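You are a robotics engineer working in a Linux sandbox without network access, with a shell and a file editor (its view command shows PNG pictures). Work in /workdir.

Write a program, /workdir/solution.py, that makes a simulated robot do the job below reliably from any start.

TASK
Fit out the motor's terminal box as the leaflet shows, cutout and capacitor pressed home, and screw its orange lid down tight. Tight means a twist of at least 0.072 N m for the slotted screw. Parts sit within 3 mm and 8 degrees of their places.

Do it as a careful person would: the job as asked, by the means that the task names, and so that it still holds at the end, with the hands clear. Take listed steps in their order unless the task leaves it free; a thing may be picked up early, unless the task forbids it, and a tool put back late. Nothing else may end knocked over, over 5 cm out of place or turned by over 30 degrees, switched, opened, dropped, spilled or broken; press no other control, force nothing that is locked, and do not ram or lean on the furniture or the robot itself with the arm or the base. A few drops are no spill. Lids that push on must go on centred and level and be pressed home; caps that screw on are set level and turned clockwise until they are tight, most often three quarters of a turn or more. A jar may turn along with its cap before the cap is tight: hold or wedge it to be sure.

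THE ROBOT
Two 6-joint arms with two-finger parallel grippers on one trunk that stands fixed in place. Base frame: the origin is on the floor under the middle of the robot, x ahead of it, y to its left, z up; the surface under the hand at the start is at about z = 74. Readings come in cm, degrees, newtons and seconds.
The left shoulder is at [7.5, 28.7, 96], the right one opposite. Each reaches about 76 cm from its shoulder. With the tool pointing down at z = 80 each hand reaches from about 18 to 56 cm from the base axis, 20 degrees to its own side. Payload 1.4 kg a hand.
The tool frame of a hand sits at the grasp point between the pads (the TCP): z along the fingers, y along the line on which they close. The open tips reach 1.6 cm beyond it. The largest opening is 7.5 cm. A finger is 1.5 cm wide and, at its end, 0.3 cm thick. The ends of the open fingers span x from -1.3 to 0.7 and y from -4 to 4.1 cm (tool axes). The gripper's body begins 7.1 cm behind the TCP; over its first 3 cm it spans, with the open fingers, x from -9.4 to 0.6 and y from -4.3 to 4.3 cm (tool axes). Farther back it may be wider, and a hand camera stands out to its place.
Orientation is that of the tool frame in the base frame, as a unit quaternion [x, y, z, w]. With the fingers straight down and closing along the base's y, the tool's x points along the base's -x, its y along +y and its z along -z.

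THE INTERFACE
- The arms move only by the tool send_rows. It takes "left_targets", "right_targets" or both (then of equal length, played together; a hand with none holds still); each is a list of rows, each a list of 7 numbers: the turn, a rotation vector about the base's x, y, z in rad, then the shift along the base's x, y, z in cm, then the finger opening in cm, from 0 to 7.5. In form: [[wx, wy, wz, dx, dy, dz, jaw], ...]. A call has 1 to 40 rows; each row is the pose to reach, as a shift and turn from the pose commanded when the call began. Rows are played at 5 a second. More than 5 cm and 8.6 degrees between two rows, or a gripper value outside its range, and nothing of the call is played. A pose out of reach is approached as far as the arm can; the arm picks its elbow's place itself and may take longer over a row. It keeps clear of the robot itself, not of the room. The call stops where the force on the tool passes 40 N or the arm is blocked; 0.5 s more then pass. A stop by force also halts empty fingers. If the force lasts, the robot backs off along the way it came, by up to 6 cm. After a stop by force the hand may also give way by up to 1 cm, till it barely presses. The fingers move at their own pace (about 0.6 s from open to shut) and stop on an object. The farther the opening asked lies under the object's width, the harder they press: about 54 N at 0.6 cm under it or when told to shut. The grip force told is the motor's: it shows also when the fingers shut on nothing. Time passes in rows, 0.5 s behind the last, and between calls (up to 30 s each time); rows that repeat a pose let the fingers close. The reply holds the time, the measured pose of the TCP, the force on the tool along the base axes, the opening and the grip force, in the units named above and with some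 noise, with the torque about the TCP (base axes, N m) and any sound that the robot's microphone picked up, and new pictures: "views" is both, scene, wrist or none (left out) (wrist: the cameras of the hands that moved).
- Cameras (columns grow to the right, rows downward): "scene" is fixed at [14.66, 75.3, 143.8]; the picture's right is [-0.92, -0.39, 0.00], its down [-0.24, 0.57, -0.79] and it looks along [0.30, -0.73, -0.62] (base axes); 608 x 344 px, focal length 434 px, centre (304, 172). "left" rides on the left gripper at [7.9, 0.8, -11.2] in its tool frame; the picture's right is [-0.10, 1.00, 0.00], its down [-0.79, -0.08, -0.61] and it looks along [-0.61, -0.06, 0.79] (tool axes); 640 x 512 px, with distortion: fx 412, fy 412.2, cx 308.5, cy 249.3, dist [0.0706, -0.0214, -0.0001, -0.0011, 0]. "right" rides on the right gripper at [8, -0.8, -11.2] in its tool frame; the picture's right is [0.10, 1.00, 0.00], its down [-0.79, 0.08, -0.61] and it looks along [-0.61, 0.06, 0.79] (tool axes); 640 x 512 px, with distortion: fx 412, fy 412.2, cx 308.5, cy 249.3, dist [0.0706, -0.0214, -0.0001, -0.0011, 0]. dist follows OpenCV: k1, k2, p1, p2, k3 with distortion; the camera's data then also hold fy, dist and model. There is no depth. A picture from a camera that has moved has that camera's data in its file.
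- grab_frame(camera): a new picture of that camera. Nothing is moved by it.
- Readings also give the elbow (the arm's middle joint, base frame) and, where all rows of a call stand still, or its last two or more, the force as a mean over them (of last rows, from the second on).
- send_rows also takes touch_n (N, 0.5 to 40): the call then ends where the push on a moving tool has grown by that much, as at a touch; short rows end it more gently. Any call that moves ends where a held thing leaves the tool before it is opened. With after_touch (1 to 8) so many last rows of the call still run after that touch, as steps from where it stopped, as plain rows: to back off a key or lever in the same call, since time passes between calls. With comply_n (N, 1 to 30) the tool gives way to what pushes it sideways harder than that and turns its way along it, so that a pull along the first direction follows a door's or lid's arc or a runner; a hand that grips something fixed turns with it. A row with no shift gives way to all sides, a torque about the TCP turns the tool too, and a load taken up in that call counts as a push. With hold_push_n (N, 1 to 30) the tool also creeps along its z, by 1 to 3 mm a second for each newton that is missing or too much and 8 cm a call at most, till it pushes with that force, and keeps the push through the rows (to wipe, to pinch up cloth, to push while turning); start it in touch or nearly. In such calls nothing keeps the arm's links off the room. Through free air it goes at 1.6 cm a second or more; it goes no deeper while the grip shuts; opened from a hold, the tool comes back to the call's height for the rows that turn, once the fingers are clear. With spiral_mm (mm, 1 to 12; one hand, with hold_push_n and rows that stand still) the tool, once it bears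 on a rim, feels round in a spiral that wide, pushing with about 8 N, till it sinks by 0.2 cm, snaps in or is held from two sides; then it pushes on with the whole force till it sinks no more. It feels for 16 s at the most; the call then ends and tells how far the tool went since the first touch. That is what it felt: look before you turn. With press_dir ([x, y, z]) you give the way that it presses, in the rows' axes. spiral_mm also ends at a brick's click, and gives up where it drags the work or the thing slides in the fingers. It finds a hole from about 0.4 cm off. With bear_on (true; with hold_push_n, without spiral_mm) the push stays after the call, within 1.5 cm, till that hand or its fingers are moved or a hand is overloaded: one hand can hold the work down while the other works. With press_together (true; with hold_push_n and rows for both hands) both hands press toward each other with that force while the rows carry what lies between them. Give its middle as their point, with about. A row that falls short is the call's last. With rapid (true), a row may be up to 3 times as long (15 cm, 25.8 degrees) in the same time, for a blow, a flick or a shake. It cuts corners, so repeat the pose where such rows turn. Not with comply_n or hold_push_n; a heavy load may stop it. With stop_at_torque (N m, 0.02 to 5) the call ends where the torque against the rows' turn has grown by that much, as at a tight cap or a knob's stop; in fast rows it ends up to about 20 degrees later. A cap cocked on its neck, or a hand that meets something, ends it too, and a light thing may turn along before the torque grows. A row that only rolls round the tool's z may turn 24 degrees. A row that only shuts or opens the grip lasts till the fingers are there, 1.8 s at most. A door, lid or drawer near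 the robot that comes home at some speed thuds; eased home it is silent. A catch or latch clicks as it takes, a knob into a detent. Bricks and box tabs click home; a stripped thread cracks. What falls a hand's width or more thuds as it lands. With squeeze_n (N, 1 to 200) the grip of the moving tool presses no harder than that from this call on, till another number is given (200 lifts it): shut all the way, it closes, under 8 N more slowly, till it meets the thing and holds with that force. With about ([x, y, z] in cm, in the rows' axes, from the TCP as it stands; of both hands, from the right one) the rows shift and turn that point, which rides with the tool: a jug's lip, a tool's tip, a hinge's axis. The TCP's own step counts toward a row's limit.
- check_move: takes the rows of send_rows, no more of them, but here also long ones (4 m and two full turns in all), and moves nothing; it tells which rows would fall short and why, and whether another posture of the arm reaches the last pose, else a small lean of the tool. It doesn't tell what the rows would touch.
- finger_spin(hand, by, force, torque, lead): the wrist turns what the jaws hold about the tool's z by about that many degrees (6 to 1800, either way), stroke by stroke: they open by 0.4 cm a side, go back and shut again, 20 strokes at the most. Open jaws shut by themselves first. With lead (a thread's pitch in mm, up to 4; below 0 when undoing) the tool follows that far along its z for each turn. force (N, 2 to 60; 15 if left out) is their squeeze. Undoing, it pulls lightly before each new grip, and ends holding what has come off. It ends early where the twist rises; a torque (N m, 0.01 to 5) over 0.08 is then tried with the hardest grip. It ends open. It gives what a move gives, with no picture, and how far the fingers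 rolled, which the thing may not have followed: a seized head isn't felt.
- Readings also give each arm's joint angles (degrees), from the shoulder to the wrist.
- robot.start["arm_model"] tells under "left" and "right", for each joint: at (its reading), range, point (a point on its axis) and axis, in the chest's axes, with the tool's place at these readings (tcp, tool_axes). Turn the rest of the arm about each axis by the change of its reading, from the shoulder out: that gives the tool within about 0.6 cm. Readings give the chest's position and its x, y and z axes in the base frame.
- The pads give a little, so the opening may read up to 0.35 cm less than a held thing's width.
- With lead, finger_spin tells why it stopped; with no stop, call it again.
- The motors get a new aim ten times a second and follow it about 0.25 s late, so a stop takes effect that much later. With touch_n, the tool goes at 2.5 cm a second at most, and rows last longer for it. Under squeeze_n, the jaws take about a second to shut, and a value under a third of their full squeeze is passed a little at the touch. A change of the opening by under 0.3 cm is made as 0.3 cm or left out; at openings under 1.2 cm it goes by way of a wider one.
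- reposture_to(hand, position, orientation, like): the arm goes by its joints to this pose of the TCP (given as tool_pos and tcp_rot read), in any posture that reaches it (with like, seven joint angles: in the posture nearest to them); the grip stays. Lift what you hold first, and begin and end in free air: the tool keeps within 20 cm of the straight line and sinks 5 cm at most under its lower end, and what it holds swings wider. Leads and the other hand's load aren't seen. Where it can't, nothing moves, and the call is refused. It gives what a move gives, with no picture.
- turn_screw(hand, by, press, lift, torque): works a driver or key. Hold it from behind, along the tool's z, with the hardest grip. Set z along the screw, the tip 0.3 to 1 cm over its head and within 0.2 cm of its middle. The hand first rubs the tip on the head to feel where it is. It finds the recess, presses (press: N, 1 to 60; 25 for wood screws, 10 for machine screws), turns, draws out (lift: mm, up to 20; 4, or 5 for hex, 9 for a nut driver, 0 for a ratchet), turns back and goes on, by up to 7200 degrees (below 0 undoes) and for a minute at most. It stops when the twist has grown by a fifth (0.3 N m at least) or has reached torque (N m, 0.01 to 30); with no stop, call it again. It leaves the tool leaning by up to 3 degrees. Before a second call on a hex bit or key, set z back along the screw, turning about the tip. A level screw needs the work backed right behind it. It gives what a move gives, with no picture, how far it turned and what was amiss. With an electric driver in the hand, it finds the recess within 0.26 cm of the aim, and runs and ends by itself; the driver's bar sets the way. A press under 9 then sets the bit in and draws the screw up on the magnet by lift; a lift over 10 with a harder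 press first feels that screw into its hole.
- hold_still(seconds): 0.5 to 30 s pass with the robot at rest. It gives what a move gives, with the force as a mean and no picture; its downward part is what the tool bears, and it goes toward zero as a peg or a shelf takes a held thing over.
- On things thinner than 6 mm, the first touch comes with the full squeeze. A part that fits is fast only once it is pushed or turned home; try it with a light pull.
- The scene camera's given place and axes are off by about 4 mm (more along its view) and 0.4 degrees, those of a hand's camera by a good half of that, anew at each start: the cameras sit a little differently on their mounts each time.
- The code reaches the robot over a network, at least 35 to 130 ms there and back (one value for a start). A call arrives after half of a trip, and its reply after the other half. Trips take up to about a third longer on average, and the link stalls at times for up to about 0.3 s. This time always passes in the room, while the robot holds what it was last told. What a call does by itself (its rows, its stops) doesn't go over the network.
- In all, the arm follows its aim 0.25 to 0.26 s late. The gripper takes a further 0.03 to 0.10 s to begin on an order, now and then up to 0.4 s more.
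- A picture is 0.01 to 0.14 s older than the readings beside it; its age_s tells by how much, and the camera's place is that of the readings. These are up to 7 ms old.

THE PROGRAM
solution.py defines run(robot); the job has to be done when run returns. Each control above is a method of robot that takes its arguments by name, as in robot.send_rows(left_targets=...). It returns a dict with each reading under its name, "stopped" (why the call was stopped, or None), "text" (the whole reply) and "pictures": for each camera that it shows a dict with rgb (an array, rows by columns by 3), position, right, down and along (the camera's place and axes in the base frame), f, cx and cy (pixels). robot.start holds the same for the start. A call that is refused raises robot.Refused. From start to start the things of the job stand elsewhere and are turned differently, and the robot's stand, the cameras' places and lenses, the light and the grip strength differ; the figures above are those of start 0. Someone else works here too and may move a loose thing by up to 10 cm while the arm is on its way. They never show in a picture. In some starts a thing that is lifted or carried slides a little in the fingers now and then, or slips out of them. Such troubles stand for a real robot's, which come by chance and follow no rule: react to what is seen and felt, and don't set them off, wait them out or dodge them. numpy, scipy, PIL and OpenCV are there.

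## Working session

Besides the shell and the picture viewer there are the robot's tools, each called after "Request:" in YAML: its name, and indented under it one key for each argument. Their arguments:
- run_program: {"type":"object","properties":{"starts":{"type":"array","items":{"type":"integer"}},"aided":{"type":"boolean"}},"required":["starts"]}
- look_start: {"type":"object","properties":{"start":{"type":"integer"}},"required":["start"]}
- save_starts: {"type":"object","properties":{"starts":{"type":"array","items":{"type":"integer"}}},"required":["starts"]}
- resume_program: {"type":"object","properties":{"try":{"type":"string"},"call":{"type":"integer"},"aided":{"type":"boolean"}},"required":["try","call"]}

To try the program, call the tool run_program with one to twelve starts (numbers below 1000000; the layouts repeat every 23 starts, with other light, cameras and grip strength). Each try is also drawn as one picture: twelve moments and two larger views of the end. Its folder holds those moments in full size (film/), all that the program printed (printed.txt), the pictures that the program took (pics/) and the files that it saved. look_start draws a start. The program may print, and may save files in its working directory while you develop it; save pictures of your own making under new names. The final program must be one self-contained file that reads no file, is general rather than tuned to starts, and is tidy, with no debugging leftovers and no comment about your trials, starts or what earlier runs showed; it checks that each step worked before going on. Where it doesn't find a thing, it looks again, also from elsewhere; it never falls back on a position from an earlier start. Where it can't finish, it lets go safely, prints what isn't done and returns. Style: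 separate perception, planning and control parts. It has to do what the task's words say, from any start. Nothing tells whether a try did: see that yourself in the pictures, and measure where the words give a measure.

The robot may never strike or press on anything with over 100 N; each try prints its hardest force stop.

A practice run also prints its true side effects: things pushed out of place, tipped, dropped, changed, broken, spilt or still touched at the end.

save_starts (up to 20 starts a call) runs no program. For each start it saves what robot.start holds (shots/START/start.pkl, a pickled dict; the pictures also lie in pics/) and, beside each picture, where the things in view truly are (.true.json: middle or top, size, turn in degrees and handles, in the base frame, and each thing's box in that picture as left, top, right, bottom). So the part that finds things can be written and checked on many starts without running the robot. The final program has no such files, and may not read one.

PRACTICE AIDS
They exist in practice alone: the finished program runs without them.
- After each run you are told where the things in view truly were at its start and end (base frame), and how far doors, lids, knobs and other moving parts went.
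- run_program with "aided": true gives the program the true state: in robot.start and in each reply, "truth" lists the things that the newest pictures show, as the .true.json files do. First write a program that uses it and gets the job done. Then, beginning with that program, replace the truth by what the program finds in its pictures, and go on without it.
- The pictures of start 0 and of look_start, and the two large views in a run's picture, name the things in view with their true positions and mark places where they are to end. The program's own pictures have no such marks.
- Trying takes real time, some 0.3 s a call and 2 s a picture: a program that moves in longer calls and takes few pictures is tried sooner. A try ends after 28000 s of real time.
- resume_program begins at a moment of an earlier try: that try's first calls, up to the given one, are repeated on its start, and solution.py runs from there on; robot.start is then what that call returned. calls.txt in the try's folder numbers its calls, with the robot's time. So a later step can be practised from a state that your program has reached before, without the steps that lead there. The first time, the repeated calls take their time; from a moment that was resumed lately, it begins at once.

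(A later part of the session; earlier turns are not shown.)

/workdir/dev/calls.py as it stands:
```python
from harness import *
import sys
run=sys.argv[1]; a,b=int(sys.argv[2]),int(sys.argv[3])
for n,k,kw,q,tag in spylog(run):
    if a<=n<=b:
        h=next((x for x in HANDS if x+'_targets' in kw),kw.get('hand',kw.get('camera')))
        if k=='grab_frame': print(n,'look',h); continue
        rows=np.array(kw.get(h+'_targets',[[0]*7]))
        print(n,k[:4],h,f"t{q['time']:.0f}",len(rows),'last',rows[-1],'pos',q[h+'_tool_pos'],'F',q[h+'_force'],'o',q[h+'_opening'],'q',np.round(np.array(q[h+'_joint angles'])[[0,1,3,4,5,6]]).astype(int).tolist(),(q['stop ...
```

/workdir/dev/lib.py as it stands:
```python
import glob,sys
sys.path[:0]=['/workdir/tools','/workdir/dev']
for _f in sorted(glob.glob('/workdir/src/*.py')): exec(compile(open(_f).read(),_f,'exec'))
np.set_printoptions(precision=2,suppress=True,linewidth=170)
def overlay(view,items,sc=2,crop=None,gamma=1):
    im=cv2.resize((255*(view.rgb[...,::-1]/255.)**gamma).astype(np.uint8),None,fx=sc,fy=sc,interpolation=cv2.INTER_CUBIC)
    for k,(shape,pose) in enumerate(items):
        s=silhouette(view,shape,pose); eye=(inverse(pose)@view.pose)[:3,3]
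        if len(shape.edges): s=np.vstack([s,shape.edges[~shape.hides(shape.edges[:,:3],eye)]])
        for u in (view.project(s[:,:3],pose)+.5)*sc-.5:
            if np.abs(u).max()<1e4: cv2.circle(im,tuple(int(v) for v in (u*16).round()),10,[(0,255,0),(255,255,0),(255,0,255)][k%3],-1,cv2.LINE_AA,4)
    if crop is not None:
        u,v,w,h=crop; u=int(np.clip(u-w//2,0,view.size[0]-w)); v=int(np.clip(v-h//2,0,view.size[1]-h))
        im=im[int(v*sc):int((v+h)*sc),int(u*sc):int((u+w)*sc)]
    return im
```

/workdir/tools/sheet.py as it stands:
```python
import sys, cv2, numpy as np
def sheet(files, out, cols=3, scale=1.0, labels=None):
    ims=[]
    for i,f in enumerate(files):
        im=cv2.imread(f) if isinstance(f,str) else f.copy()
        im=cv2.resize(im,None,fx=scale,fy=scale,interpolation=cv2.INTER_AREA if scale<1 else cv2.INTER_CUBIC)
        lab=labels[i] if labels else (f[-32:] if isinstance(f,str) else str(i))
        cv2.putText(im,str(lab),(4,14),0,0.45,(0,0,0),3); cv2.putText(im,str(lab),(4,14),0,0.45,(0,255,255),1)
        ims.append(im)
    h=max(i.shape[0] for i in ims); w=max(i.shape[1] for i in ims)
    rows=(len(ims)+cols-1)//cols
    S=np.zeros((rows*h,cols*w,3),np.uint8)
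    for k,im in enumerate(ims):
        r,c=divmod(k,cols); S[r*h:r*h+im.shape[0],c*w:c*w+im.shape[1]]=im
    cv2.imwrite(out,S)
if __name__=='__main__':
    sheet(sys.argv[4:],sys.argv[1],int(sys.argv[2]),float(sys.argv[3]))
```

View /workdir/tmp/a.jpg

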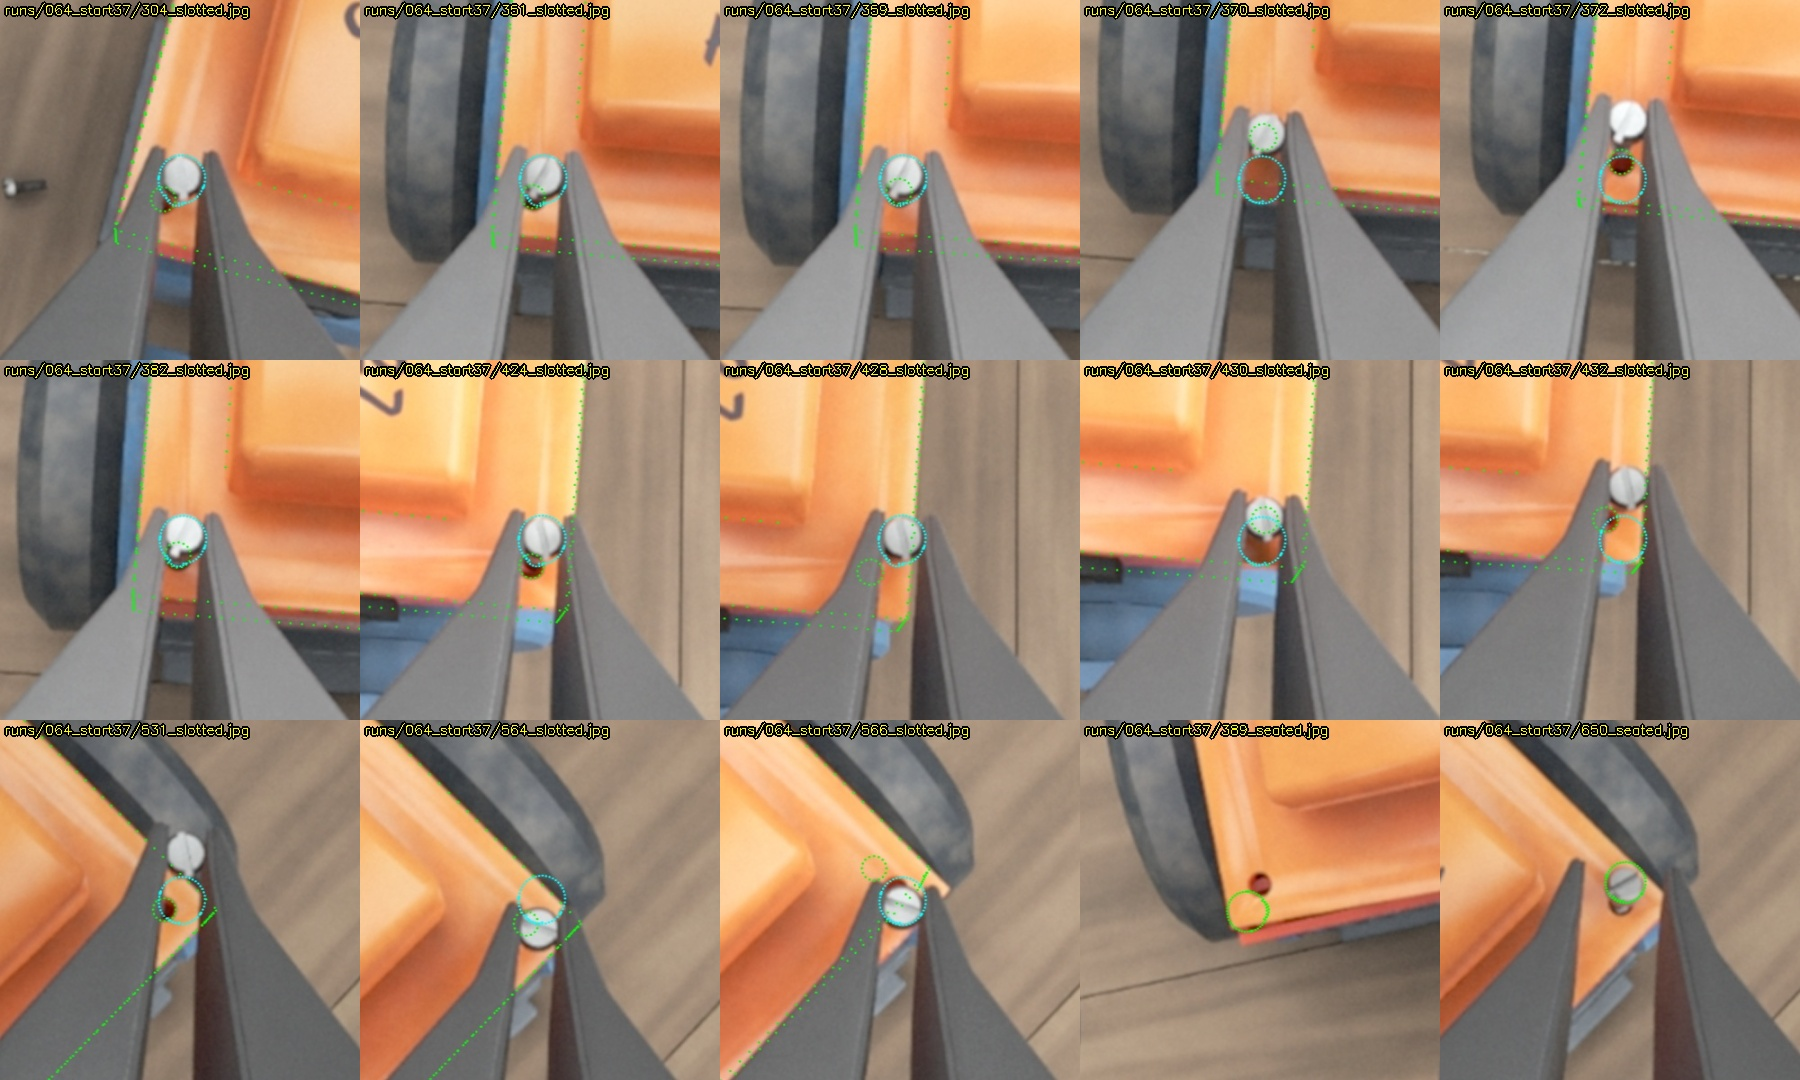

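```bash
cd /workdir; cat src/35_finding.py; grep -n "^def \|^class " src/30_vision.py src/37_bench.py | cut -c1-150
```

```text
# ======================================================================================
# Perception: calibrating the arms, and finding the box and the parts.
# ======================================================================================

BODY_ROW = 368
ARM_SPREAD = np.r_[np.radians([0.6, 0.6, 0.6, 3.0, 3.0, 3.0]), 0.3, 0.3, 0.2]


def find_mount(views):
    """Where the camera truly sits on its hand, from the outline of the open fingers in several pictures."""
    view = copy.copy(views[0])
    view.pose, view.blind = CAMERA_MOUNT[view.hand], np.zeros_like(view.blind)
    view.blind[330:] = True
    brightest = np.sort([v.image.mean(2) for v in views], axis=0)[-2:].mean(0)
    darkness = (-np.log(brightest + 12) / 4).astype(np.float32)
    fit = fit_shape(view, finger_shape(FULL_OPENING), np.eye(4), belief(0.15, 0.3), (16, 12, 8, 5, 3, 2, 2), darkness)
    return inverse(fit.pose) @ view.pose if fit.share > 0.6 else view.pose


def locate_box(view, guess):
    rough = fit_shape(view, BOX, guess, belief(3, 2), (16, 10, 6, 4), redness(view))
    return fit_shape(view, BOX, rough.pose, belief(3, 2), (4, 3, 2, 2))


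def socket_whiteness(view, box):
    """How much less red the picture is at the white socket than at the place opposite to it."""
    places = SOCKET + [(x, y, 0) for x in (-0.5, 0.5) for y in (-0.6, 0, 0.6)]
    pixels = np.array([view.project(places * (side, side, 1), box) for side in (1, -1)])
    blue = np.where(view.sees(pixels), sample(view.image, pixels)[..., 2], 0).mean(1)
    return (blue[0] - blue[1]) / (blue.sum() + 30)


def search_box(view):
    """The score and the pose of the best match of the box anywhere in a picture, but for a half turn."""
    red, green, blue = np.moveaxis(view.image, 2, 0)
    orange = (green - blue) / np.maximum(red - blue, 1)
    region = redness(view) * np.clip((0.3 - orange) / 0.06, 0, 1) * ~view.blind
    vote = np.where(view.blind, 0, 2 * region - 1).astype(np.float32)
    count, labels, stats, centres = cv2.connectedComponentsWithStats(grown(grown(region > 0.5, 3), -3).astype(np.uint8))
    best = (0.0, None)
    for label in range(1, count):
        place = view.on_level(centres[label], RIM_Z - 1)[0] + Z
        scale = view.focal[0] / np.linalg.norm(place - view.pose[:3, 3])
        if 25 < stats[label, cv2.CC_STAT_AREA] / scale**2 < 400 and place[0] > 10 and np.hypot(*place[:2]) < 85:
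            doubt = 2 * max(np.median(orange[labels == label]) - 0.15, 0)
            for yaw in range(0, 180, 10):
                score, pose = cover_score(view, BOX, frame(rz(yaw), place), vote, int(5 * scale))
                best = max(best, (score - doubt, pose), key=first)
    return best


def sight_box(view):
    """The box's fit in a picture that shows most of it; else None."""
    score, pose = search_box(view)
    if score < 0.4:
        return None
    fits = [locate_box(view, pose @ frame(rz(turn))) for turn in (0, 180)]
    fit = max(fits, key=lambda f: f.share + 0.3 * socket_whiteness(view, f.pose))
    return fit if fit.share > 0.6 and fit.count > 130 else None


def calibrate(sightings, box):
    """Both arms' models and the box's pose from sightings: (hand, joints read, box in the tool's frame, fit)."""
    ahead = Arm("left").solve(frame(DOWN, ARM_BASE["left"] + (30, 0, -10)))

    def corrected(name, values):
        plain = Arm(name)
        cancel = (plain.forward(ahead) - plain.forward(ahead + values[:6]))[:3, 3]
        return Arm(name, cancel + values[6:], values[:6])

    def unpack(values):
        arms = {name: corrected(name, v) for name, v in zip(HANDS, values[:18].reshape(2, 9))}
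        return arms, box @ frame(rz(values[18]), (*values[19:], 0))

    floor = np.diag(np.r_[[0.003] * 3, [0.08] * 3] ** 2)
    weights = [np.linalg.cholesky(np.linalg.inv(4 * np.linalg.inv(s[3].information) + floor)).T for s in sightings]
    spread = np.r_[ARM_SPREAD, ARM_SPREAD, 20, 10, 10]

    sagged = [(hand, read + Arm(hand).error(read), relative) for hand, read, relative, _ in sightings]

    def misses(values):
        arms, pose = unpack(values)
        seen = [arms[hand].forward(q + arms[hand].offsets) @ relative for hand, q, relative in sagged]
        return np.array([w @ twist(inverse(s) @ pose) for w, s in zip(weights, seen)])

    values, trust = np.zeros(len(spread)), np.ones((len(sightings), 1))
    for _ in range(4):
        values = least_squares(lambda v: np.r_[(trust * misses(v)).ravel(), v / spread], values, x_scale=spread).x
        miss = np.linalg.norm(misses(values), axis=1)
        trust = 1 / np.sqrt(1 + (miss[:, None] / 4) ** 4)
    return *unpack(values), miss


def turned_belief(rot, turn, place):
    """A belief given about other axes, for a thing that is turned by rot against these."""
    both = np.kron(np.eye(2), rot)
    return both.T @ belief(turn, place) @ both


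def cover_score(view, shape, pose, region, reach):
    """How well the shape, moved by up to reach pixels, fills a region and no more; and the moved pose."""
    flat = view.project(shape.points, pose)
    ring = int(np.clip(np.sqrt(np.ptp(flat, axis=0).prod()) / 8, 2, 8))
    corner = np.floor(flat.min(0)).astype(int) - ring - 1
    size = np.ceil(flat.max(0)).astype(int) + ring + 2 - corner
    if size.max() > 600:
        return -1.0, pose
    mask = np.zeros(size[::-1], np.uint8)
    for solid in shape.solids:
        fill_hull(mask, view.project(solid, pose) - corner)
    template = 2 * mask.astype(np.float32) - grown(mask, ring)
    offset = np.float32([[1, 0, reach - corner[0]], [0, 1, reach - corner[1]]])
    window = cv2.warpAffine(region, offset, tuple(int(s) for s in size + 2 * reach), flags=cv2.INTER_NEAREST)
    _, score, _, at = cv2.minMaxLoc(cv2.matchTemplate(window, template, cv2.TM_CCORR))
    here = view.project(pose[None, :3, 3])
    before, after = view.on_level(np.vstack([here, here + np.array(at) - reach]), pose[2, 3])
    return score / np.abs(template).sum(), frame(pose[:3, :3], pose[:3, 3] + after - before)
src/30_vision.py:8:class View:
src/30_vision.py:68:def fill_hull(mask, pixels):
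src/30_vision.py:73:def grown(mask, pixels):
src/30_vision.py:81:def sample(image, pixels):
src/30_vision.py:86:def silhouette(view, shape, pose):
src/30_vision.py:111:def pixels_and_normals(view, samples, pose):
src/30_vision.py:117:def find_edges(image, pixels, normals, reach):
src/30_vision.py:137:class Fit:
src/30_vision.py:144:def belief(turn, place):
src/30_vision.py:149:def visible_edges(view, shape, pose, inner, screens):
src/30_vision.py:163:def fit_shape(view, shape, pose, prior, reaches, region=None, covered=None, anchor=None, screens=()):
src/30_vision.py:195:def redness(view):
src/30_vision.py:201:def moved_in_picture(view, pose, pixels):
src/30_vision.py:209:def edge_maps(view):
src/30_vision.py:219:def best_shift(view, shape, pose, reach, screens=()):
src/37_bench.py:11:def hues(image):
src/37_bench.py:18:def wood_colour(views, box):
src/37_bench.py:25:def ramp(values, low, high):
src/37_bench.py:29:def convex_outline(mask, share):
src/37_bench.py:39:class Tones:
src/37_bench.py:67:def tones(view):
src/37_bench.py:71:class Clutter:
src/37_bench.py:145:class Spot:
src/37_bench.py:152:def off_bench(view, box):
src/37_bench.py:158:def find_spots(view, box):
src/37_bench.py:178:def group_spots(spots):
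src/37_bench.py:191:def marks_score(view, part, pose):
src/37_bench.py:209:def part_region(view, part):
src/37_bench.py:215:def rough_matches(view, part, poses, reach, hidden):
src/37_bench.py:223:def refine_resting(view, part, pose, hidden):
src/37_bench.py:230:class Thing:
src/37_bench.py:245:def wood_around(view, part, pose, hidden):
src/37_bench.py:252:def recognise(spots, part, box):
src/37_bench.py:271:def assign(groups, wanted, box):
src/37_bench.py:284:def refit_resting(view, part, pose, prior, reach):
src/37_bench.py:298:def find_again(view, thing):
src/37_bench.py:307:def find_at_fingertips(view, thing):
src/37_bench.py:317:def find_seated(view, part, pose, screens):
src/37_bench.py:325:def lid_on_box(view, box):
src/37_bench.py:337:def head_height(view, hole, screens):
src/37_bench.py:345:def fit_held(view, part, grip, screens=()):
```

```bash
cd /workdir; sed -n 284,360p src/37_bench.py; sed -n 111,228p src/30_vision.py; sed -n 183,192p src/20_shapes.py; sed -n 11,17p src/37_bench.py; sed -n '/^def records/,/^def /p' dev/harness.py
```

```text
def refit_resting(view, part, pose, prior, reach):
    """The best of several fits of a part near a pose on the bench, by its edges or by its colour; None if none
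    matches. Bare metal may show only one of the two."""
    vote = np.where(view.blind, 0, 2 * part_region(view, part) - 1).astype(np.float32)
    shifted = best_shift(view, part.shape, pose, reach)
    shifted[:3, 3] = view.on_level(view.project(shifted[None, :3, 3]), pose[2, 3])[0]
    covering = rough_matches(view, part, [pose], reach, view.blind)[1][0]
    fits = [fit_shape(view, part.shape, start, prior, (5, 3, 2, 2), anchor=pose) for start in (pose, shifted, covering)]
    if part is SCREW:
        fits.append(fit_shape(view, part.shape, covering, prior, (4, 3, 2), part_region(view, part), anchor=pose))
    scores = [fit.share + (part is SCREW) * (cover_score(view, part.shape, fit.pose, vote, 0)[0] - 0.1) for fit in fits]
    return fits[int(np.argmax(scores))].pose if max(scores) > 0.55 else None


def find_again(view, thing):
    """The exact pose of a thing in a close picture that should show it; None if it is not there."""
    prior = turned_belief(thing.pose[:3, :3], (0.5, 0.5, 8), (0.6, 0.6, 0.4))
    seen = refit_resting(view, thing.part, thing.pose, prior, 1.4)
    if seen is None or angle_between(seen, thing.pose) > 15:
        return None
    return frame(Thing(thing.part, thing.rest, seen).pose[:3, :3], seen[:3, 3])


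def find_at_fingertips(view, thing):
    """The pose of a thing on the bench in a picture taken with the fingertips resting on that. Where it doesn't
    stand out, it is taken to be on the line of sight to where it was last seen."""
    level = apply(view.tool, finger_shape(view.opening).points)[:, 2].min()
    height = thing.part.rests[thing.rest][2, 3] + level - TABLE_Z
    start = frame(thing.pose[:3, :3], view.on_level(view.project(thing.pose[None, :3, 3]), height)[0])
    seen = refit_resting(view, thing.part, start, turned_belief(start[:3, :3], (0.3, 0.3, 4), (0.4, 0.4, 0.005)), 0.7)
    return start if seen is None else seen


def find_seated(view, part, pose, screens):
    """The pose of a part that should be at a pose, if the picture shows it there or close by; else None."""
    starts = [pose, best_shift(view, part.shape, pose, 0.8, screens)]
    fits = [fit_shape(view, part.shape, s, belief(4, 0.3), (5, 3, 2, 2), anchor=pose, screens=screens) for s in starts]
    fit = max(fits, key=lambda f: f.share)
    return fit.pose if fit.share > 0.55 else None


def lid_on_box(view, box):
    """The lid's pose in the box's frame, from a picture that shows a wall under it; None if it shows none."""
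    starts = [best_shift(view, LID.shape, box @ frame(tilt), 1.2) for tilt in (np.eye(3), rx(3), rx(-3), ry(3), ry(-3))]
    lid = max((fit_shape(view, LID.shape, s, belief(3, 0.7), (8, 5, 3, 2, 2)) for s in starts), key=lambda f: f.share)
    under, screens = frame(box[:3, :3], lid.pose[:3, 3]), [(LID.shape, lid.pose)]
    starts = [under, best_shift(view, WALLS, under, 0.8, screens)]
    fits = [fit_shape(view, WALLS, s, belief(0.6, (0.15, 0.4, 0.3)), (5, 3, 2, 2), anchor=under, screens=screens) for s in starts]
    walls = max(fits, key=lambda f: f.share)
    clear = min(lid.share, walls.share) > 0.78 and walls.information[4, 4] > 0.03**-2
    return inverse(walls.pose) @ lid.pose if clear else None


def head_height(view, hole, screens):
    """How high a screw's head stands over its hole; None if the picture shows none."""
    prior = belief(0.3, (0.05, 0.05, 0.2))
    fits = [fit_shape(view, HEAD, hole @ shift(z=z), prior, (4, 3, 2, 2), screens=screens) for z in (0.0, 0.2, 0.4, 0.6)]
    fit = max(fits, key=lambda f: f.share)
    return (inverse(hole) @ fit.pose)[2, 3] if fit.share > 0.6 else None


def fit_held(view, part, grip, screens=()):
    """The fit of a part in the fingers. Where it no longer matches the known grip, it has slid or turned. Its size
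    in the picture tells how far away it is. A screw is too small for its distance or its lean to be measured."""
    along_sight = ry(heading((grip - inverse(view.tool) @ view.pose)[[2, 0], 3]))
    depth, pivot = (0.01, 0.03) if part is SCREW else (0.15, 0.5)
    prior = turned_belief(along_sight.T @ grip[:3, :3], (0.5, pivot, 0.5), (0.15, 0.04, depth))
    fits = [fit_shape(view, part.shape, view.tool @ grip, prior, (4, 3, 2, 2), screens=screens)]
    if fits[0].share < 0.8:
        prior = turned_belief(along_sight.T @ grip[:3, :3], (1.5, 16 * pivot, 1.5), (0.3, 0.04, 2 * depth))
        slides = [along_sight @ (x, 0, z) for x in (-0.4, 0, 0.4) for z in ((0, 0.4, 0.8) if part is LID else (0,))]
        slides += [-drop * view.tool[2, :3] * (1, 0, 1) for drop in (0.5, 1.0, 1.5, 2.0) if drop < part.radius / 2]
        turned = [frame(ry(turn)) @ shift(z=-1) @ grip for turn in ((-30, -15, 15, 30) if part is LID else (-15, 15))]
        for start in [shift(*slide) @ grip for slide in slides] + [shift(z=1) @ t for t in turned if part is not SCREW]:
            fits.append(fit_shape(view, part.shape, view.tool @ start, prior, (10, 7, 4, 3, 2, 2), screens=screens))
    most = max(fit.count for fit in fits) + 1
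    return max(fits, key=lambda fit: fit.share + 0.1 * (fit is fits[0]) + (part is SCREW) * fit.count / most)
def pixels_and_normals(view, samples, pose):
    pixels = view.project(samples[:, :3], pose)
    along = unit(view.project(samples[:, :3] + 0.01 * samples[:, 3:], pose) - pixels)
    return pixels, along[:, ::-1] * (1, -1)


def find_edges(image, pixels, normals, reach):
    """Offset and strength of the best edge on each normal: any in a colour image, a falling one in a map."""
    steps = np.arange(-reach - 1.5, reach + 1.51, 0.5)
    across = pixels[:, None] + steps[None, :, None] * normals[:, None]
    along = (normals[:, ::-1] * (1, -1))[:, None]
    values = sum(sample(image, across + k * along) for k in (-1, 0, 1)) / 3
    change = values[:, :-2] - values[:, 2:]
    if image.ndim == 3:
        slope = np.linalg.norm(change, axis=2) * np.sqrt(90 / np.clip(values.mean((1, 2)), 35, 90))[:, None]
    else:
        slope = 255 * change
    steps = steps[1:-1]
    peak = (slope[:, 1:-1] >= slope[:, :-2]) & (slope[:, 1:-1] > slope[:, 2:])
    merit = np.where(peak, np.sqrt(np.clip(slope[:, 1:-1], 0, 60)) * np.exp(-((steps[1:-1] / reach) ** 2)), 0)
    best, row = merit.argmax(1) + 1, np.arange(len(pixels))
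    before, at, after = slope[row, best - 1], slope[row, best], slope[row, best + 1]
    fine = np.clip(0.5 * (before - after) / np.minimum(before - 2 * at + after, -1e-6), -1, 1)
    return steps[best] + 0.5 * fine, np.where(merit.max(1) > 0, at, 0)


class Fit:
    """A shape's pose, with what the picture told about it (an information matrix in the shape's axes)."""

    def __init__(self, pose, information=np.zeros((6, 6)), share=0.0, count=0):
        self.pose, self.information, self.share, self.count = pose, information, share, count


def belief(turn, place):
    """An information matrix from uncertainties about three axes (degrees) and along them (cm)."""
    return np.diag(1 / np.r_[np.radians(np.broadcast_to(turn, 3)), np.broadcast_to(place, 3)] ** 2)


def visible_edges(view, shape, pose, inner, screens):
    """The samples of a shape's edges that no other shape hides, and which of them are on its contour."""
    samples = silhouette(view, shape, pose)
    contour = len(samples)
    if inner and len(shape.edges):
        eye = (inverse(pose) @ view.pose)[:3, 3]
        samples = np.vstack([samples, shape.edges[~shape.hides(shape.edges[:, :3], eye)]])
    visible = np.ones(len(samples), bool)
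    for screen, where in screens:
        into = inverse(where)
        visible &= ~screen.hides(apply(into @ pose, samples[:, :3]), (into @ view.pose)[:3, 3], -0.1)
    return samples[visible], np.flatnonzero(visible) < contour


def fit_shape(view, shape, pose, prior, reaches, region=None, covered=None, anchor=None, screens=()):
    """Moves a shape till its edges lie on the picture's, or its contour on that of a region map. As light
    spills over a contour, this may lie a fraction of a pixel too far in or out all round."""
    anchor = pose if anchor is None else anchor
    image = view.image if region is None else region
    result = Fit(pose)
    for reach in reaches:
        samples, contour = visible_edges(view, shape, pose, region is None, screens)
        pixels, normals = pixels_and_normals(view, samples, pose)
        usable = view.sees(pixels)
        if covered is not None:
            usable &= ~view.lookup(covered, pixels)
        if usable.sum() < 8:
            return Fit(pose)
        points, contour, pixels, normals = samples[usable, :3], contour[usable], pixels[usable], normals[usable]
        offset, strength = find_edges(image, pixels, normals, reach)
        found, scale = pixels + offset[:, None] * normals, max(0.5, reach / 4)
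        for _ in range(4):
            now = view.project(points, pose)
            miss = np.sum((found - now) * normals, 1)
            nudged = [view.project(points, pose @ from_twist(step)) for step in 1e-3 * np.eye(6)]
            slope = np.stack([np.sum((n - now) * normals, 1) for n in nudged], 1) * 1e3
            weight = (strength > 5) * np.minimum(strength / 15, 1) / (1 + (miss / scale) ** 2) / (2 * scale) ** 2
            spill = weight * contour / np.sqrt(weight @ contour + 1 / 0.25**2)
            information = slope.T @ (slope * weight[:, None]) - np.outer(spill @ slope, spill @ slope)
            pull = slope.T @ (weight * miss - spill * (spill @ miss)) - prior @ twist(inverse(anchor) @ pose)
            pose = pose @ from_twist(np.linalg.solve(information + prior, pull))
        good = (strength > 5) & (np.abs(miss) < 2 * scale)
        result = Fit(pose, information, good.mean(), int(good.sum()))
    return result


def redness(view):
    """A soft map of the box's red and the lid's orange."""
    red, green, blue = np.moveaxis(view.image, 2, 0)
    return np.clip(((red - (green + blue) / 2) / (red + 15) - 0.33) / 0.12, 0, 1)


def moved_in_picture(view, pose, pixels):
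    """A pose moved across the line of sight by so many pixels."""
    here = view.project(pose[None, :3, 3])
    before, after = view.rays(np.vstack([here, here + pixels]))
    return frame(pose[:3, :3], pose[:3, 3] + (after - before) * np.linalg.norm(pose[:3, 3] - view.pose[:3, 3]))


@functools.lru_cache(maxsize=2)
def edge_maps(view):
    """For eight directions of the normal, how clear an edge there is near each pixel of a half-sized picture."""
    small = cv2.resize(view.image, None, fx=0.5, fy=0.5, interpolation=cv2.INTER_AREA)
    across, down = (cv2.Sobel(small, -1, *order) / 4 for order in ((1, 0), (0, 1)))
    slopes = np.array([np.linalg.norm(across * np.cos(a) + down * np.sin(a), axis=2) for a in np.arange(8) * np.pi / 8])
    clear = np.sqrt(np.clip(slopes - np.roll(slopes, 4, 0) - 3, 0, 60)).astype(np.float32)
    clear[:, grown(view.blind, 2)[::2, ::2]] = 1.5
    return np.array([cv2.GaussianBlur(layer, (0, 0), 1.0) for layer in clear])


def best_shift(view, shape, pose, reach, screens=()):
    """The pose moved by up to reach cm across the line of sight to where the shape's edges match best."""
    pad = int(reach * view.focal[0] / np.linalg.norm(pose[:3, 3] - view.pose[:3, 3]) / 2) + 1
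    maps = np.pad(edge_maps(view), ((0, 0), (pad, pad), (pad, pad)), constant_values=1.5)
    pixels, normals = pixels_and_normals(view, visible_edges(view, shape, pose, True, screens)[0], pose)
    layers = np.round(np.arctan2(normals[:, 1], normals[:, 0]) * 8 / np.pi).astype(int) % 8
    score, inside = np.zeros((2 * pad + 1,) * 2), view.inside(pixels)
    for (column, row), layer in zip((pixels[inside] / 2 + 0.25).astype(int), layers[inside]):
        score += maps[layer, row : row + 2 * pad + 1, column : column + 2 * pad + 1]
    return moved_in_picture(view, pose, 2 * (np.array(cv2.minMaxLoc(score)[3]) - pad))
HEAD_RADIUS, HEAD_HEIGHT, SHANK_RADIUS, SHANK_LENGTH = 0.46, 0.33, 0.25, 1.46


def screw_shape():
    head = rod(2, (0, 0, 0), (0, HEAD_RADIUS), (HEAD_HEIGHT - 0.05, HEAD_RADIUS), (HEAD_HEIGHT, HEAD_RADIUS - 0.05))
    shank = rod(2, (0, 0, 0), (-SHANK_LENGTH, 0.19), (0.07 - SHANK_LENGTH, SHANK_RADIUS), (0, SHANK_RADIUS))
    return Shape([head, shank], [], 0.07)


HEAD = Shape(screw_shape().solids[:1], [], 0.06)
def hues(image):
    """How warm, how green and how bright each pixel is."""
    red, green, blue = np.moveaxis(image, -1, 0)
    total = red + blue + 4
    return np.stack([(red - blue) / total, (2 * green - red - blue) / total, (red + green + blue) / 3 + 1], -1)


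def records(run,name,calls=None):
    """(call, args, truth) of the recorded perception calls"""
    class U(pickle.Unpickler):
        def persistent_load(s,i): return BYNAME[i[1]] if i[0]=='part' else SHAPES[i[1]] if i[0]=='shape' else rebuild_view(run,i[1])
    with open(f'/workdir/runs/{run}/records.pkl','rb') as f:
        while True:
            try: k,n,blob=pickle.load(f)
            except EOFError: return
            if k==name and (calls is None or n in calls): yield (n,*U(io.BytesIO(blob)).load())
def view_at(run,n,c,opening=7.5):
```

```bash
cd /workdir; sed -n 18,70p src/37_bench.py; sed -n 209,229p src/37_bench.py; sed -n 8,67p src/30_vision.py | grep -n "def \|self\.[a-z]* *[=,]" | cut -c1-170
```

```text
def wood_colour(views, box):
    """The bench's warmth and greenness in these pictures, taken from a ring around the motor."""
    ring = np.vstack([circle(*box[:2, 3], TABLE_Z, radius, 90)[:, :3] for radius in (11, 15, 19)])
    seen = [hues(view.lookup(view.image, view.project(ring[in_sight(view, view.pose, ring, box)]))) for view in views]
    return np.median(np.vstack(seen), 0)[:2]


def ramp(values, low, high):
    return np.clip((values - low) / (high - low), 0, 1).astype(np.float32)


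def convex_outline(mask, share):
    """The convex hull of those pieces of a mask that have at least this share of the largest one's size."""
    _, labels, stats, _ = cv2.connectedComponentsWithStats(mask.astype(np.uint8))
    sizes = stats[:, cv2.CC_STAT_AREA] * (np.arange(len(stats)) > 0)
    hull = np.zeros(mask.shape, np.uint8)
    if sizes.max() > 0:
        fill_hull(hull, np.argwhere((sizes >= share * sizes.max())[labels])[:, ::-1])
    return hull > 0


class Tones:
    """A picture against the wood around each pixel: its warmth, its light, and maps of grey, brass and wood."""

    def __init__(self, view):
        warm, green, light = np.moveaxis(hues(view.image), -1, 0)
        warm = warm / view.wood[0]
        alike = (np.abs(green - view.wood[1]) < 0.04) & (warm > 0.55) & (warm < 1.25) & ~view.blind
        typical = alike & (np.abs(warm - 1) < 0.12)
        level = np.median(light[typical]) if typical.sum() > 500 else np.median(light)
        weight = grown(alike & (light < 2.2 * level) & (light > 0.3 * level), -2).astype(np.float32)

        def blurred(image):
            small = cv2.resize(image.astype(np.float32), None, fx=0.125, fy=0.125, interpolation=cv2.INTER_AREA)
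            return cv2.resize(cv2.GaussianBlur(small, (0, 0), 2.5), image.shape[::-1])

        share = blurred(weight) + 0.01
        self.warm = (warm * share / (blurred(weight * warm) + 0.01)).astype(np.float32)
        self.light = (light * share / (blurred(weight * light) + 0.01 * level)).astype(np.float32)
        seam = 2 * int(0.08 * view.focal[0] / max(view.pose[2, 3] - TABLE_Z, 10) + 0.6) + 1
        seamless = cv2.morphologyEx(self.light, cv2.MORPH_CLOSE, np.ones((seam, seam)))
        self.grey = np.maximum(ramp(self.warm, 0.9, 0.5) * ramp(self.warm, -1.6, -1.0), ramp(seamless, 0.47, 0.27))
        self.brass = ramp(self.warm, 1.1, 1.35) * ramp(self.light, 0.35, 0.6)
        wood = alike & (np.abs(self.warm - 1) < 0.22) & (self.light > 0.4) & (self.light < 1.6)
        self.wood = cv2.medianBlur(wood.astype(np.uint8), 5) > 0
        self.beyond = ~grown(convex_outline(self.wood, 0.15), -2)


@functools.lru_cache(maxsize=6)
def tones(view):
    return Tones(view)


def part_region(view, part):
    if part is LID:
        return redness(view)
    return np.maximum(tones(view).grey, tones(view).brass) if part is CUTOUT else tones(view).grey


def rough_matches(view, part, poses, reach, hidden):
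    """A score for each pose of a resting part, and the pose moved by up to reach cm to where it matches best."""
    vote = np.where(hidden, 0, 2 * part_region(view, part) - 1).astype(np.float32)
    pixels = int(reach * view.focal[0] / np.linalg.norm(poses[0][:3, 3] - view.pose[:3, 3])) + 1
    matches = [cover_score(view, part.shape, pose, vote, pixels) for pose in poses]
    return np.array([score + 0.25 * marks_score(view, part, pose) for score, pose in matches]), [m[1] for m in matches]


def refine_resting(view, part, pose, hidden):
    """The exact fit of a resting part from a rough pose."""
    prior = turned_belief(pose[:3, :3], (0.5, 0.5, 15), (1, 1, 0.2))
    fit = fit_shape(view, part.shape, pose, prior, (6, 4, 3), part_region(view, part), hidden)
    return fit_shape(view, part.shape, fit.pose, prior, (3, 2, 2), None, hidden, pose)


4:    def __init__(self, picture):
5:        self.rgb = np.ascontiguousarray(picture["rgb"])
6:        self.size = np.array(self.rgb.shape[1::-1])
7:        self.focal = np.array([picture["f"], picture.get("fy", picture["f"])], float)
8:        self.centre = np.array([picture["cx"], picture["cy"]], float)
9:        self.dist = np.array(picture.get("dist", np.zeros(5)), float)
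11:        self.pose = frame(nearest_rotation(axes), picture["position"])
12:        self.blind = np.zeros(self.rgb.shape[:2], bool)
16:    def image(self):
19:    def lens(self, local):
29:    def project(self, points, pose=np.eye(4)):
32:    def rays(self, pixels):
34:        local = np.c_[(pixels - self.centre) / self.focal, np.ones(len(pixels))]
39:    def on_level(self, pixels, z):
43:    def inside(self, pixels, border=3):
46:    def lookup(self, mask, pixels):
50:    def sees(self, pixels, border=3):
51:        return self.inside(pixels, border) & ~self.lookup(self.blind, pixels)
53:    def paint(self, shape, pose, grow=0):
```

```bash
cd /workdir; cut -c1-170 runs/064_start40/log.txt | grep -v "bear\| hold \|lid off\|Trying\|CHECK" | sed -n '/set screw 3/,/tighten the screw in hole 4/p' | sed 's/site [0-9.]* part/p/' | head -75; echo; cut -c1-170 runs/064_start48/log.txt | grep "seated\|head\|TROUBLE" | tail -14
```

```text
[400 t=772] ===== set screw 3
[403 t=782] PLAN screw [ 30.15 -16.8 ] rest 0 score 0.72 right final lean 39 cost 10.8  true ([30.3, -16.9, 74.4], 79, -95.0)
 again [-0.17  0.38 -0.06  0.76]
  tips [-0.12  0.02  1.19]
picked screw right w0.92 lean 39/-40 cost 10.8 [ 0.01 -0.    1.38] [-0.39 -0.01  1.62] 0.74
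  grip change [ 1. -0. -1.] [-0.4  -0.01  0.25] goal
  417 aim [-0.04 -0.04  0.26] off [-0.19  0.05  2.99] p 0.82 [-0.38  1.63] (-4.3, 5.5, 0.4, 0, -79.0)
  419 aim [-0.04 -0.04  0.26] off [-0.04  0.1   2.54] p 0.93 [-0.38  1.63] (-4.3, 5.5, 0.4, 0, -79.0)
  421 aim [-0.04 -0.04  0.26] off [ 0.01 -0.17  2.05] p 0.93 [-0.38  1.63] (-4.3, 5.5, 0.4, 0, -79.0)
  423 aim [-0.04 -0.04  0.26] off [ 0.06 -0.03  1.07] p 0.95 [-0.39  1.62] (-4.3, 5.5, 0.4, 0, -79.0)
  [424 t=825.4] stopped in row 2 (right hand): the held thing left the tool; the commanded pose is now the measured one
[425 t=826] TROUBLE stopped in row 2 (right hand): the held thing left the tool; the commanded pose is now the measured one
[430 t=836] PLAN screw [40.62 10.85] rest 0 score 0.68 left stop [37.26 15.82] lean 10 cost 13.1  true ([41.0, 11.1, 74.4], 79, 87.0)
 again [-0.02  0.49  0.12  0.32]
  tips [-0.18  0.04  1.06]
picked screw left w0.92 lean 10/10 cost 13.1 [-0.26 -0.    1.25] [-0.41 -0.01  1.44] 0.77
  grip change [-0.  0. -0.] [-0.15 -0.01  0.19] goal
[449 t=876] put down [37.41 15.61]
[451 t=878] PLAN screw [37.27 15.82] rest 0 score 1.00 right final lean -34 cost 8.9  true ([37.7, 16.3, 74.3], 80, 114.0)
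 again [-0.06 -0.25 -0.19 -0.41]
  tips [0.27 0.05 1.11]
  tips [-0.08  0.04  1.35]
picked screw right w0.92 lean -34/45 cost 8.9 [ 0.03 -0.    1.37] [-0.15 -0.01  1.46] 0.77
  grip change [0. 0. 0.] [-0.18 -0.01  0.09] goal
  466 aim [-0.04 -0.04  0.26] off [-0.38  0.08  3.34] p 0.82 [-0.4   1.88] (-4.2, -5.5, 0.4, 0, 31.0)
  468 aim [-0.04 -0.04  0.26] off [-0.11  0.09  2.4 ] p 0.76 [-0.41  1.87] (-4.2, -5.5, 0.4, 0, 31.0)
  470 aim [-0.04 -0.04  0.26] off [ 0.25 -0.4   2.41] p 0.81 [-0.16  1.46] (-4.2, -5.5, 0.4, 0, 31.0)
  472 aim [-0.04 -0.04  0.26] off [ 0.11 -0.12  2.4 ] p 0.88 [-0.16  1.45] (-4.2, -5.5, 0.4, 0, 31.0)
  474 aim [-0. -0.  0.] off [-0.04 -0.03  2.36] p 0.88 [-0.16  1.46] (-4.2, -5.5, 0.4, 0, 31.0)
  476 aim [-0.12 -0.23  0.96] off [-0.09  0.    2.42] p 0.81 [-0.16  1.46] (-4.2, -5.5, 0.4, 0, 31.0)
  478 aim [-0.13 -0.23  0.96] off [-0.17 -0.11  2.45] p 0.81 [-0.16  1.46] (-4.2, -5.5, 0.4, 0, 31.0)
  480 aim [-0.13 -0.23  0.96] off [-0.16 -0.09  2.44] p 0.81 [-0.15  1.46] (-4.2, -5.5, 0.4, 0, 31.0)
  482 aim [-0.13 -0.23  0.96] off [-0.4  -0.46  1.91] p 0.81 [-0.16  1.45] (-4.2, -5.5, 0.4, 0, 31.0)
[487 t=944] seated [ 0.29 -0.56  0.17  0.01  0.04 -0.14] [(4.4, -5.5, 0.4, 0, -22.0), (-4.2, -5.5, 0.4, 0, 31.0)]
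[487 t=944] ===== set screw 4
[490 t=954] stock [('screw', [67.0, -6.0])]
[493 t=963] PLAN screw [68.15 -6.49] rest 0 score 0.80 right stop [30.26 -0.18] lean 33 cost 6.7 ASKEW tilt 31 yaw 1 o 2.1 true ([68.2, -5.6, 74.3], 80, -6.0)
 again [ 0.15  0.37  0.1  -0.25]
  tips [ 0.57 -0.67  1.6 ]
  tips [ 0.39 -0.29  1.78]
[504 t=981] TROUBLE the fingers did not close on the screw as they should
[508 t=986] PLAN screw [69.99 -5.6 ] rest 0 score 0.80 right stop [30.26 -0.18] lean -39 cost 9.2 ASKEW tilt -39 yaw -12 o 2.7 true ([69.7, -5.0, 74.3], 80, -168.0)
 again [-0.11  0.01  0.19 -0.46]
  tips [-0.04  0.69  1.73]
  tips [-0.08  0.46  1.92]
[520 t=1011] TROUBLE the fingers did not close on the screw as they should
[525 t=1022] PLAN screw [70.5  -4.34] rest 0 score 0.80 right stop [30.26 -0.18] lean -46 cost 14.8 ASKEW tilt -11 yaw -40 o 3.0 true ([70.1, -4.2, 74.3], 80, 67.0)
 again [0.46 0.18 0.53 0.2 ]
  tips [ 0.38 -0.16  1.51]
  tips [ 0.13 -0.14  1.77]
  tips [-0.15 -0.21  2.08]
[539 t=1050] TROUBLE the fingers did not close on the screw as they should
[544 t=1060] PLAN none screw [71.28 -4.77]
[546 t=1064] PLAN none screw [71.28 -4.77]
[549 t=1074] PLAN none screw [71.28 -4.77]
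[552 t=1083] PLAN none screw [71.28 -4.77]
[554 t=1087] TROUBLE the screw lies where it cannot be gripped
[558 t=1097] ===== tighten the screw in hole 1
[558 t=1097] STROKES ('right', 170, -45)
[597 t=1213] head 0.3979350891765563 [(-4.2, -5.5, 0.2, 0, 114.0), (-4.3, 5.5, 0.4, 0, -78.0)]
[597 t=1213] ===== tighten the screw in hole 4

[368 t=663] seated [ 0.16 -0.74 -0.09  0.03  0.04 -0.18] [(-4.3, -5.5, 0.4, 0, -68.0), (-4.3, 5.5, 0.4, 0, 170.0)]
[402 t=732] TROUBLE the screw is not in the fingers as it should be
[439 t=790] seated [-0.42 -0.09  0.36 -0.15 -0.27 -0.05] [(-4.3, -5.5, 0.4, 0, -68.0), (-4.3, 5.5, 0.4, 0, 170.0)]
[500 t=889] seated [-0.58 -0.94  0.2   0.01  0.02 -0.19] [(-4.3, -5.5, 0.4, 0, -68.0), (4.3, 5.5, 0.4, 0, -169.0), (-4.3, 5.5, 0.4, 0, 170.0)]
[539 t=996] head None [(-4.3, -5.5, 0.2, 0, 85.0), (4.3, 5.5, 0.4, 0, -169.0), (-4.3, 5.5, 0.4, 0, 170.0)]
[576 t=1100] head 0.3995967414313668 [(-4.3, -5.5, 0.2, 0, 85.0), (4.3, 5.5, 0.3, 0, 39.0), (-4.3, 5.5, 0.4, 0, 170.0)]
[613 t=1199] head 0.37128276534204474 [(-4.3, -5.5, 0.2, 0, 85.0), (4.3, 5.5, 0.3, 0, 39.0), (-4.3, 5.5, 0.3, 0, -36.0)]
[648 t=1252] TROUBLE a screw's head cannot be gripped
Trying again: a screw's head cannot be gripped.
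[684 t=1302] TROUBLE a screw's head cannot be gripped
Trying again: a screw's head cannot be gripped.
[720 t=1353] TROUBLE a screw's head cannot be gripped
Trying again: a screw's head cannot be gripped.
[756 t=1402] TROUBLE a screw's head cannot be gripped
```

```bash
cd /workdir/dev; python calls.py 064_start40 420 425 | cut -c1-200; cut -c1-150 ../runs/064_start48/log.txt | sed -n '/set screw 3/,/set screw 4/p' | grep " aim \|TROUBLE\|heard\|seated\|picked"; echo; grep -B4 -A3 "TROUBLE" ../runs/064_start24/log.txt | cut -c1-150 | grep -v "Trying\|TROUB"; cd ..; python tools/sheet.py tmp/a.jpg 5 0.9 runs/064_start40/{421,423}_slotted.jpg $(ls runs/064_start48/{39,40,42,43}*_s*.jpg)
```

```text
420 send right t820 10 last [ 0.    0.    0.    0.    0.1  -0.26  0.  ] pos [53.92, -6.39, 92.62] F [0.0, -0.1, 0.3] o 0.74 q [22, 35, 78, 29, 72, -20]  
421 look right
422 send right t824 14 last [ 0.    0.   -0.   -0.04  0.17 -1.29  0.  ] pos [53.97, -6.2, 91.57] F [0.3, 0.5, 0.5] o 0.74 q [22, 35, 80, 27, 72, -20]  
423 look right
424 send right t825 2 last [-0.03  0.06 -0.   -0.78 -0.65 -1.78  0.  ] pos [53.7, -6.6, 91.25] F [0.6, 0.0, 0.7] o 0.0 q [22, 35, 80, 28, 72, -20] stopped in row 2 (right hand): 
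425 repo right t826 1 last [0 0 0 0 0 0 0] pos [53.7, -6.63, 91.25] F [0.0, 0.6, 0.3] o 0.0 q [22, 35, 80, 28, 72, -20]  
picked screw left w0.92 lean 15/15 cost 13.7 [-0.26 -0.    1.24] [-0.15  0.04  1.11] 0.75
[402 t=732] TROUBLE the screw is not in the fingers as it should be
picked screw left w0.92 lean -34/45 cost 8.9 [ 0.03 -0.    1.37] [-0.09  0.01  1.47] 0.75
  428 aim [-0.    0.01  0.03] off [ 0.23 -0.03  3.  ] site 0.90 part 0.81 [-0.09  1.47] (-4.3, 5.5, 0.4, 0, 170.0)
  430 aim [-0.    0.01  0.03] off [ 0.22 -0.01  2.26] site 0.83 part 0.88 [-0.09  1.47] (-4.3, 5.5, 0.4, 0, 170.0)
  432 aim [-0.    0.01  0.03] off [-0.09 -0.09  2.05] site 0.89 part 0.94 [-0.33  1.9 ] (-4.3, 5.5, 0.4, 0, 170.0)
  434 aim [-0.    0.01  0.03] off [ 0.1  -0.01  0.85] site 0.90 part 0.82 [-0.1   1.47] (-4.3, 5.5, 0.4, 0, 170.0)
  [436 t=787.4] heard: thud
[439 t=790] seated [-0.42 -0.09  0.36 -0.15 -0.27 -0.05] [(-4.3, -5.5, 0.4, 0, -68.0), (-4.3, 5.5, 0.4, 0, 170.0)]

 again [ 0.04  0.02 -0.08 -0.2 ]
picked lid right w5.72 lean -20/-20 cost 6.7 [-1.06 -0.    2.8 ] [-1.04 -0.    2.99] 5.65
  grip change [0. 0. 0.] [ 0.02 -0.    0.19] goal
  [316 t=576.9] stopped in row 5 (right hand): the held thing left the tool; the commanded pose is now the measured one
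[321 t=585] stock [('lid', [56.0, -26.0])]
[323 t=587] PLAN lid [ 55.93 -26.07] rest 0 score 0.97 right final lean -20 cost 6.7  true ([55.9, -26.0, 75.7], 0, 27.0)
--
  tips [-0.03 -0.17  1.27]
picked screw right w0.92 lean -29/50 cost 9.0 [ 0.02 -0.    1.36] [-0.06 -0.02  1.22] 0.76
  grip change [-0.  0. -0.] [-0.08 -0.02 -0.14] goal
  [425 t=774.8] stopped in row 11 (right hand): the held thing left the tool; the commanded pose is now the measured one
[431 t=785] PLAN screw [34.45  3.01] rest 0 score 0.58 right final lean -34 cost 8.9  true ([34.6, 3.1, 74.3], 80, 158.0)
 again [ 0.25  0.02  0.12 -0.02]ls: cannot access 'runs/064_start48/39*_s*.jpg': No such file or directory
ls: cannot access 'runs/064_start48/40*_s*.jpg': No such file or directory
```

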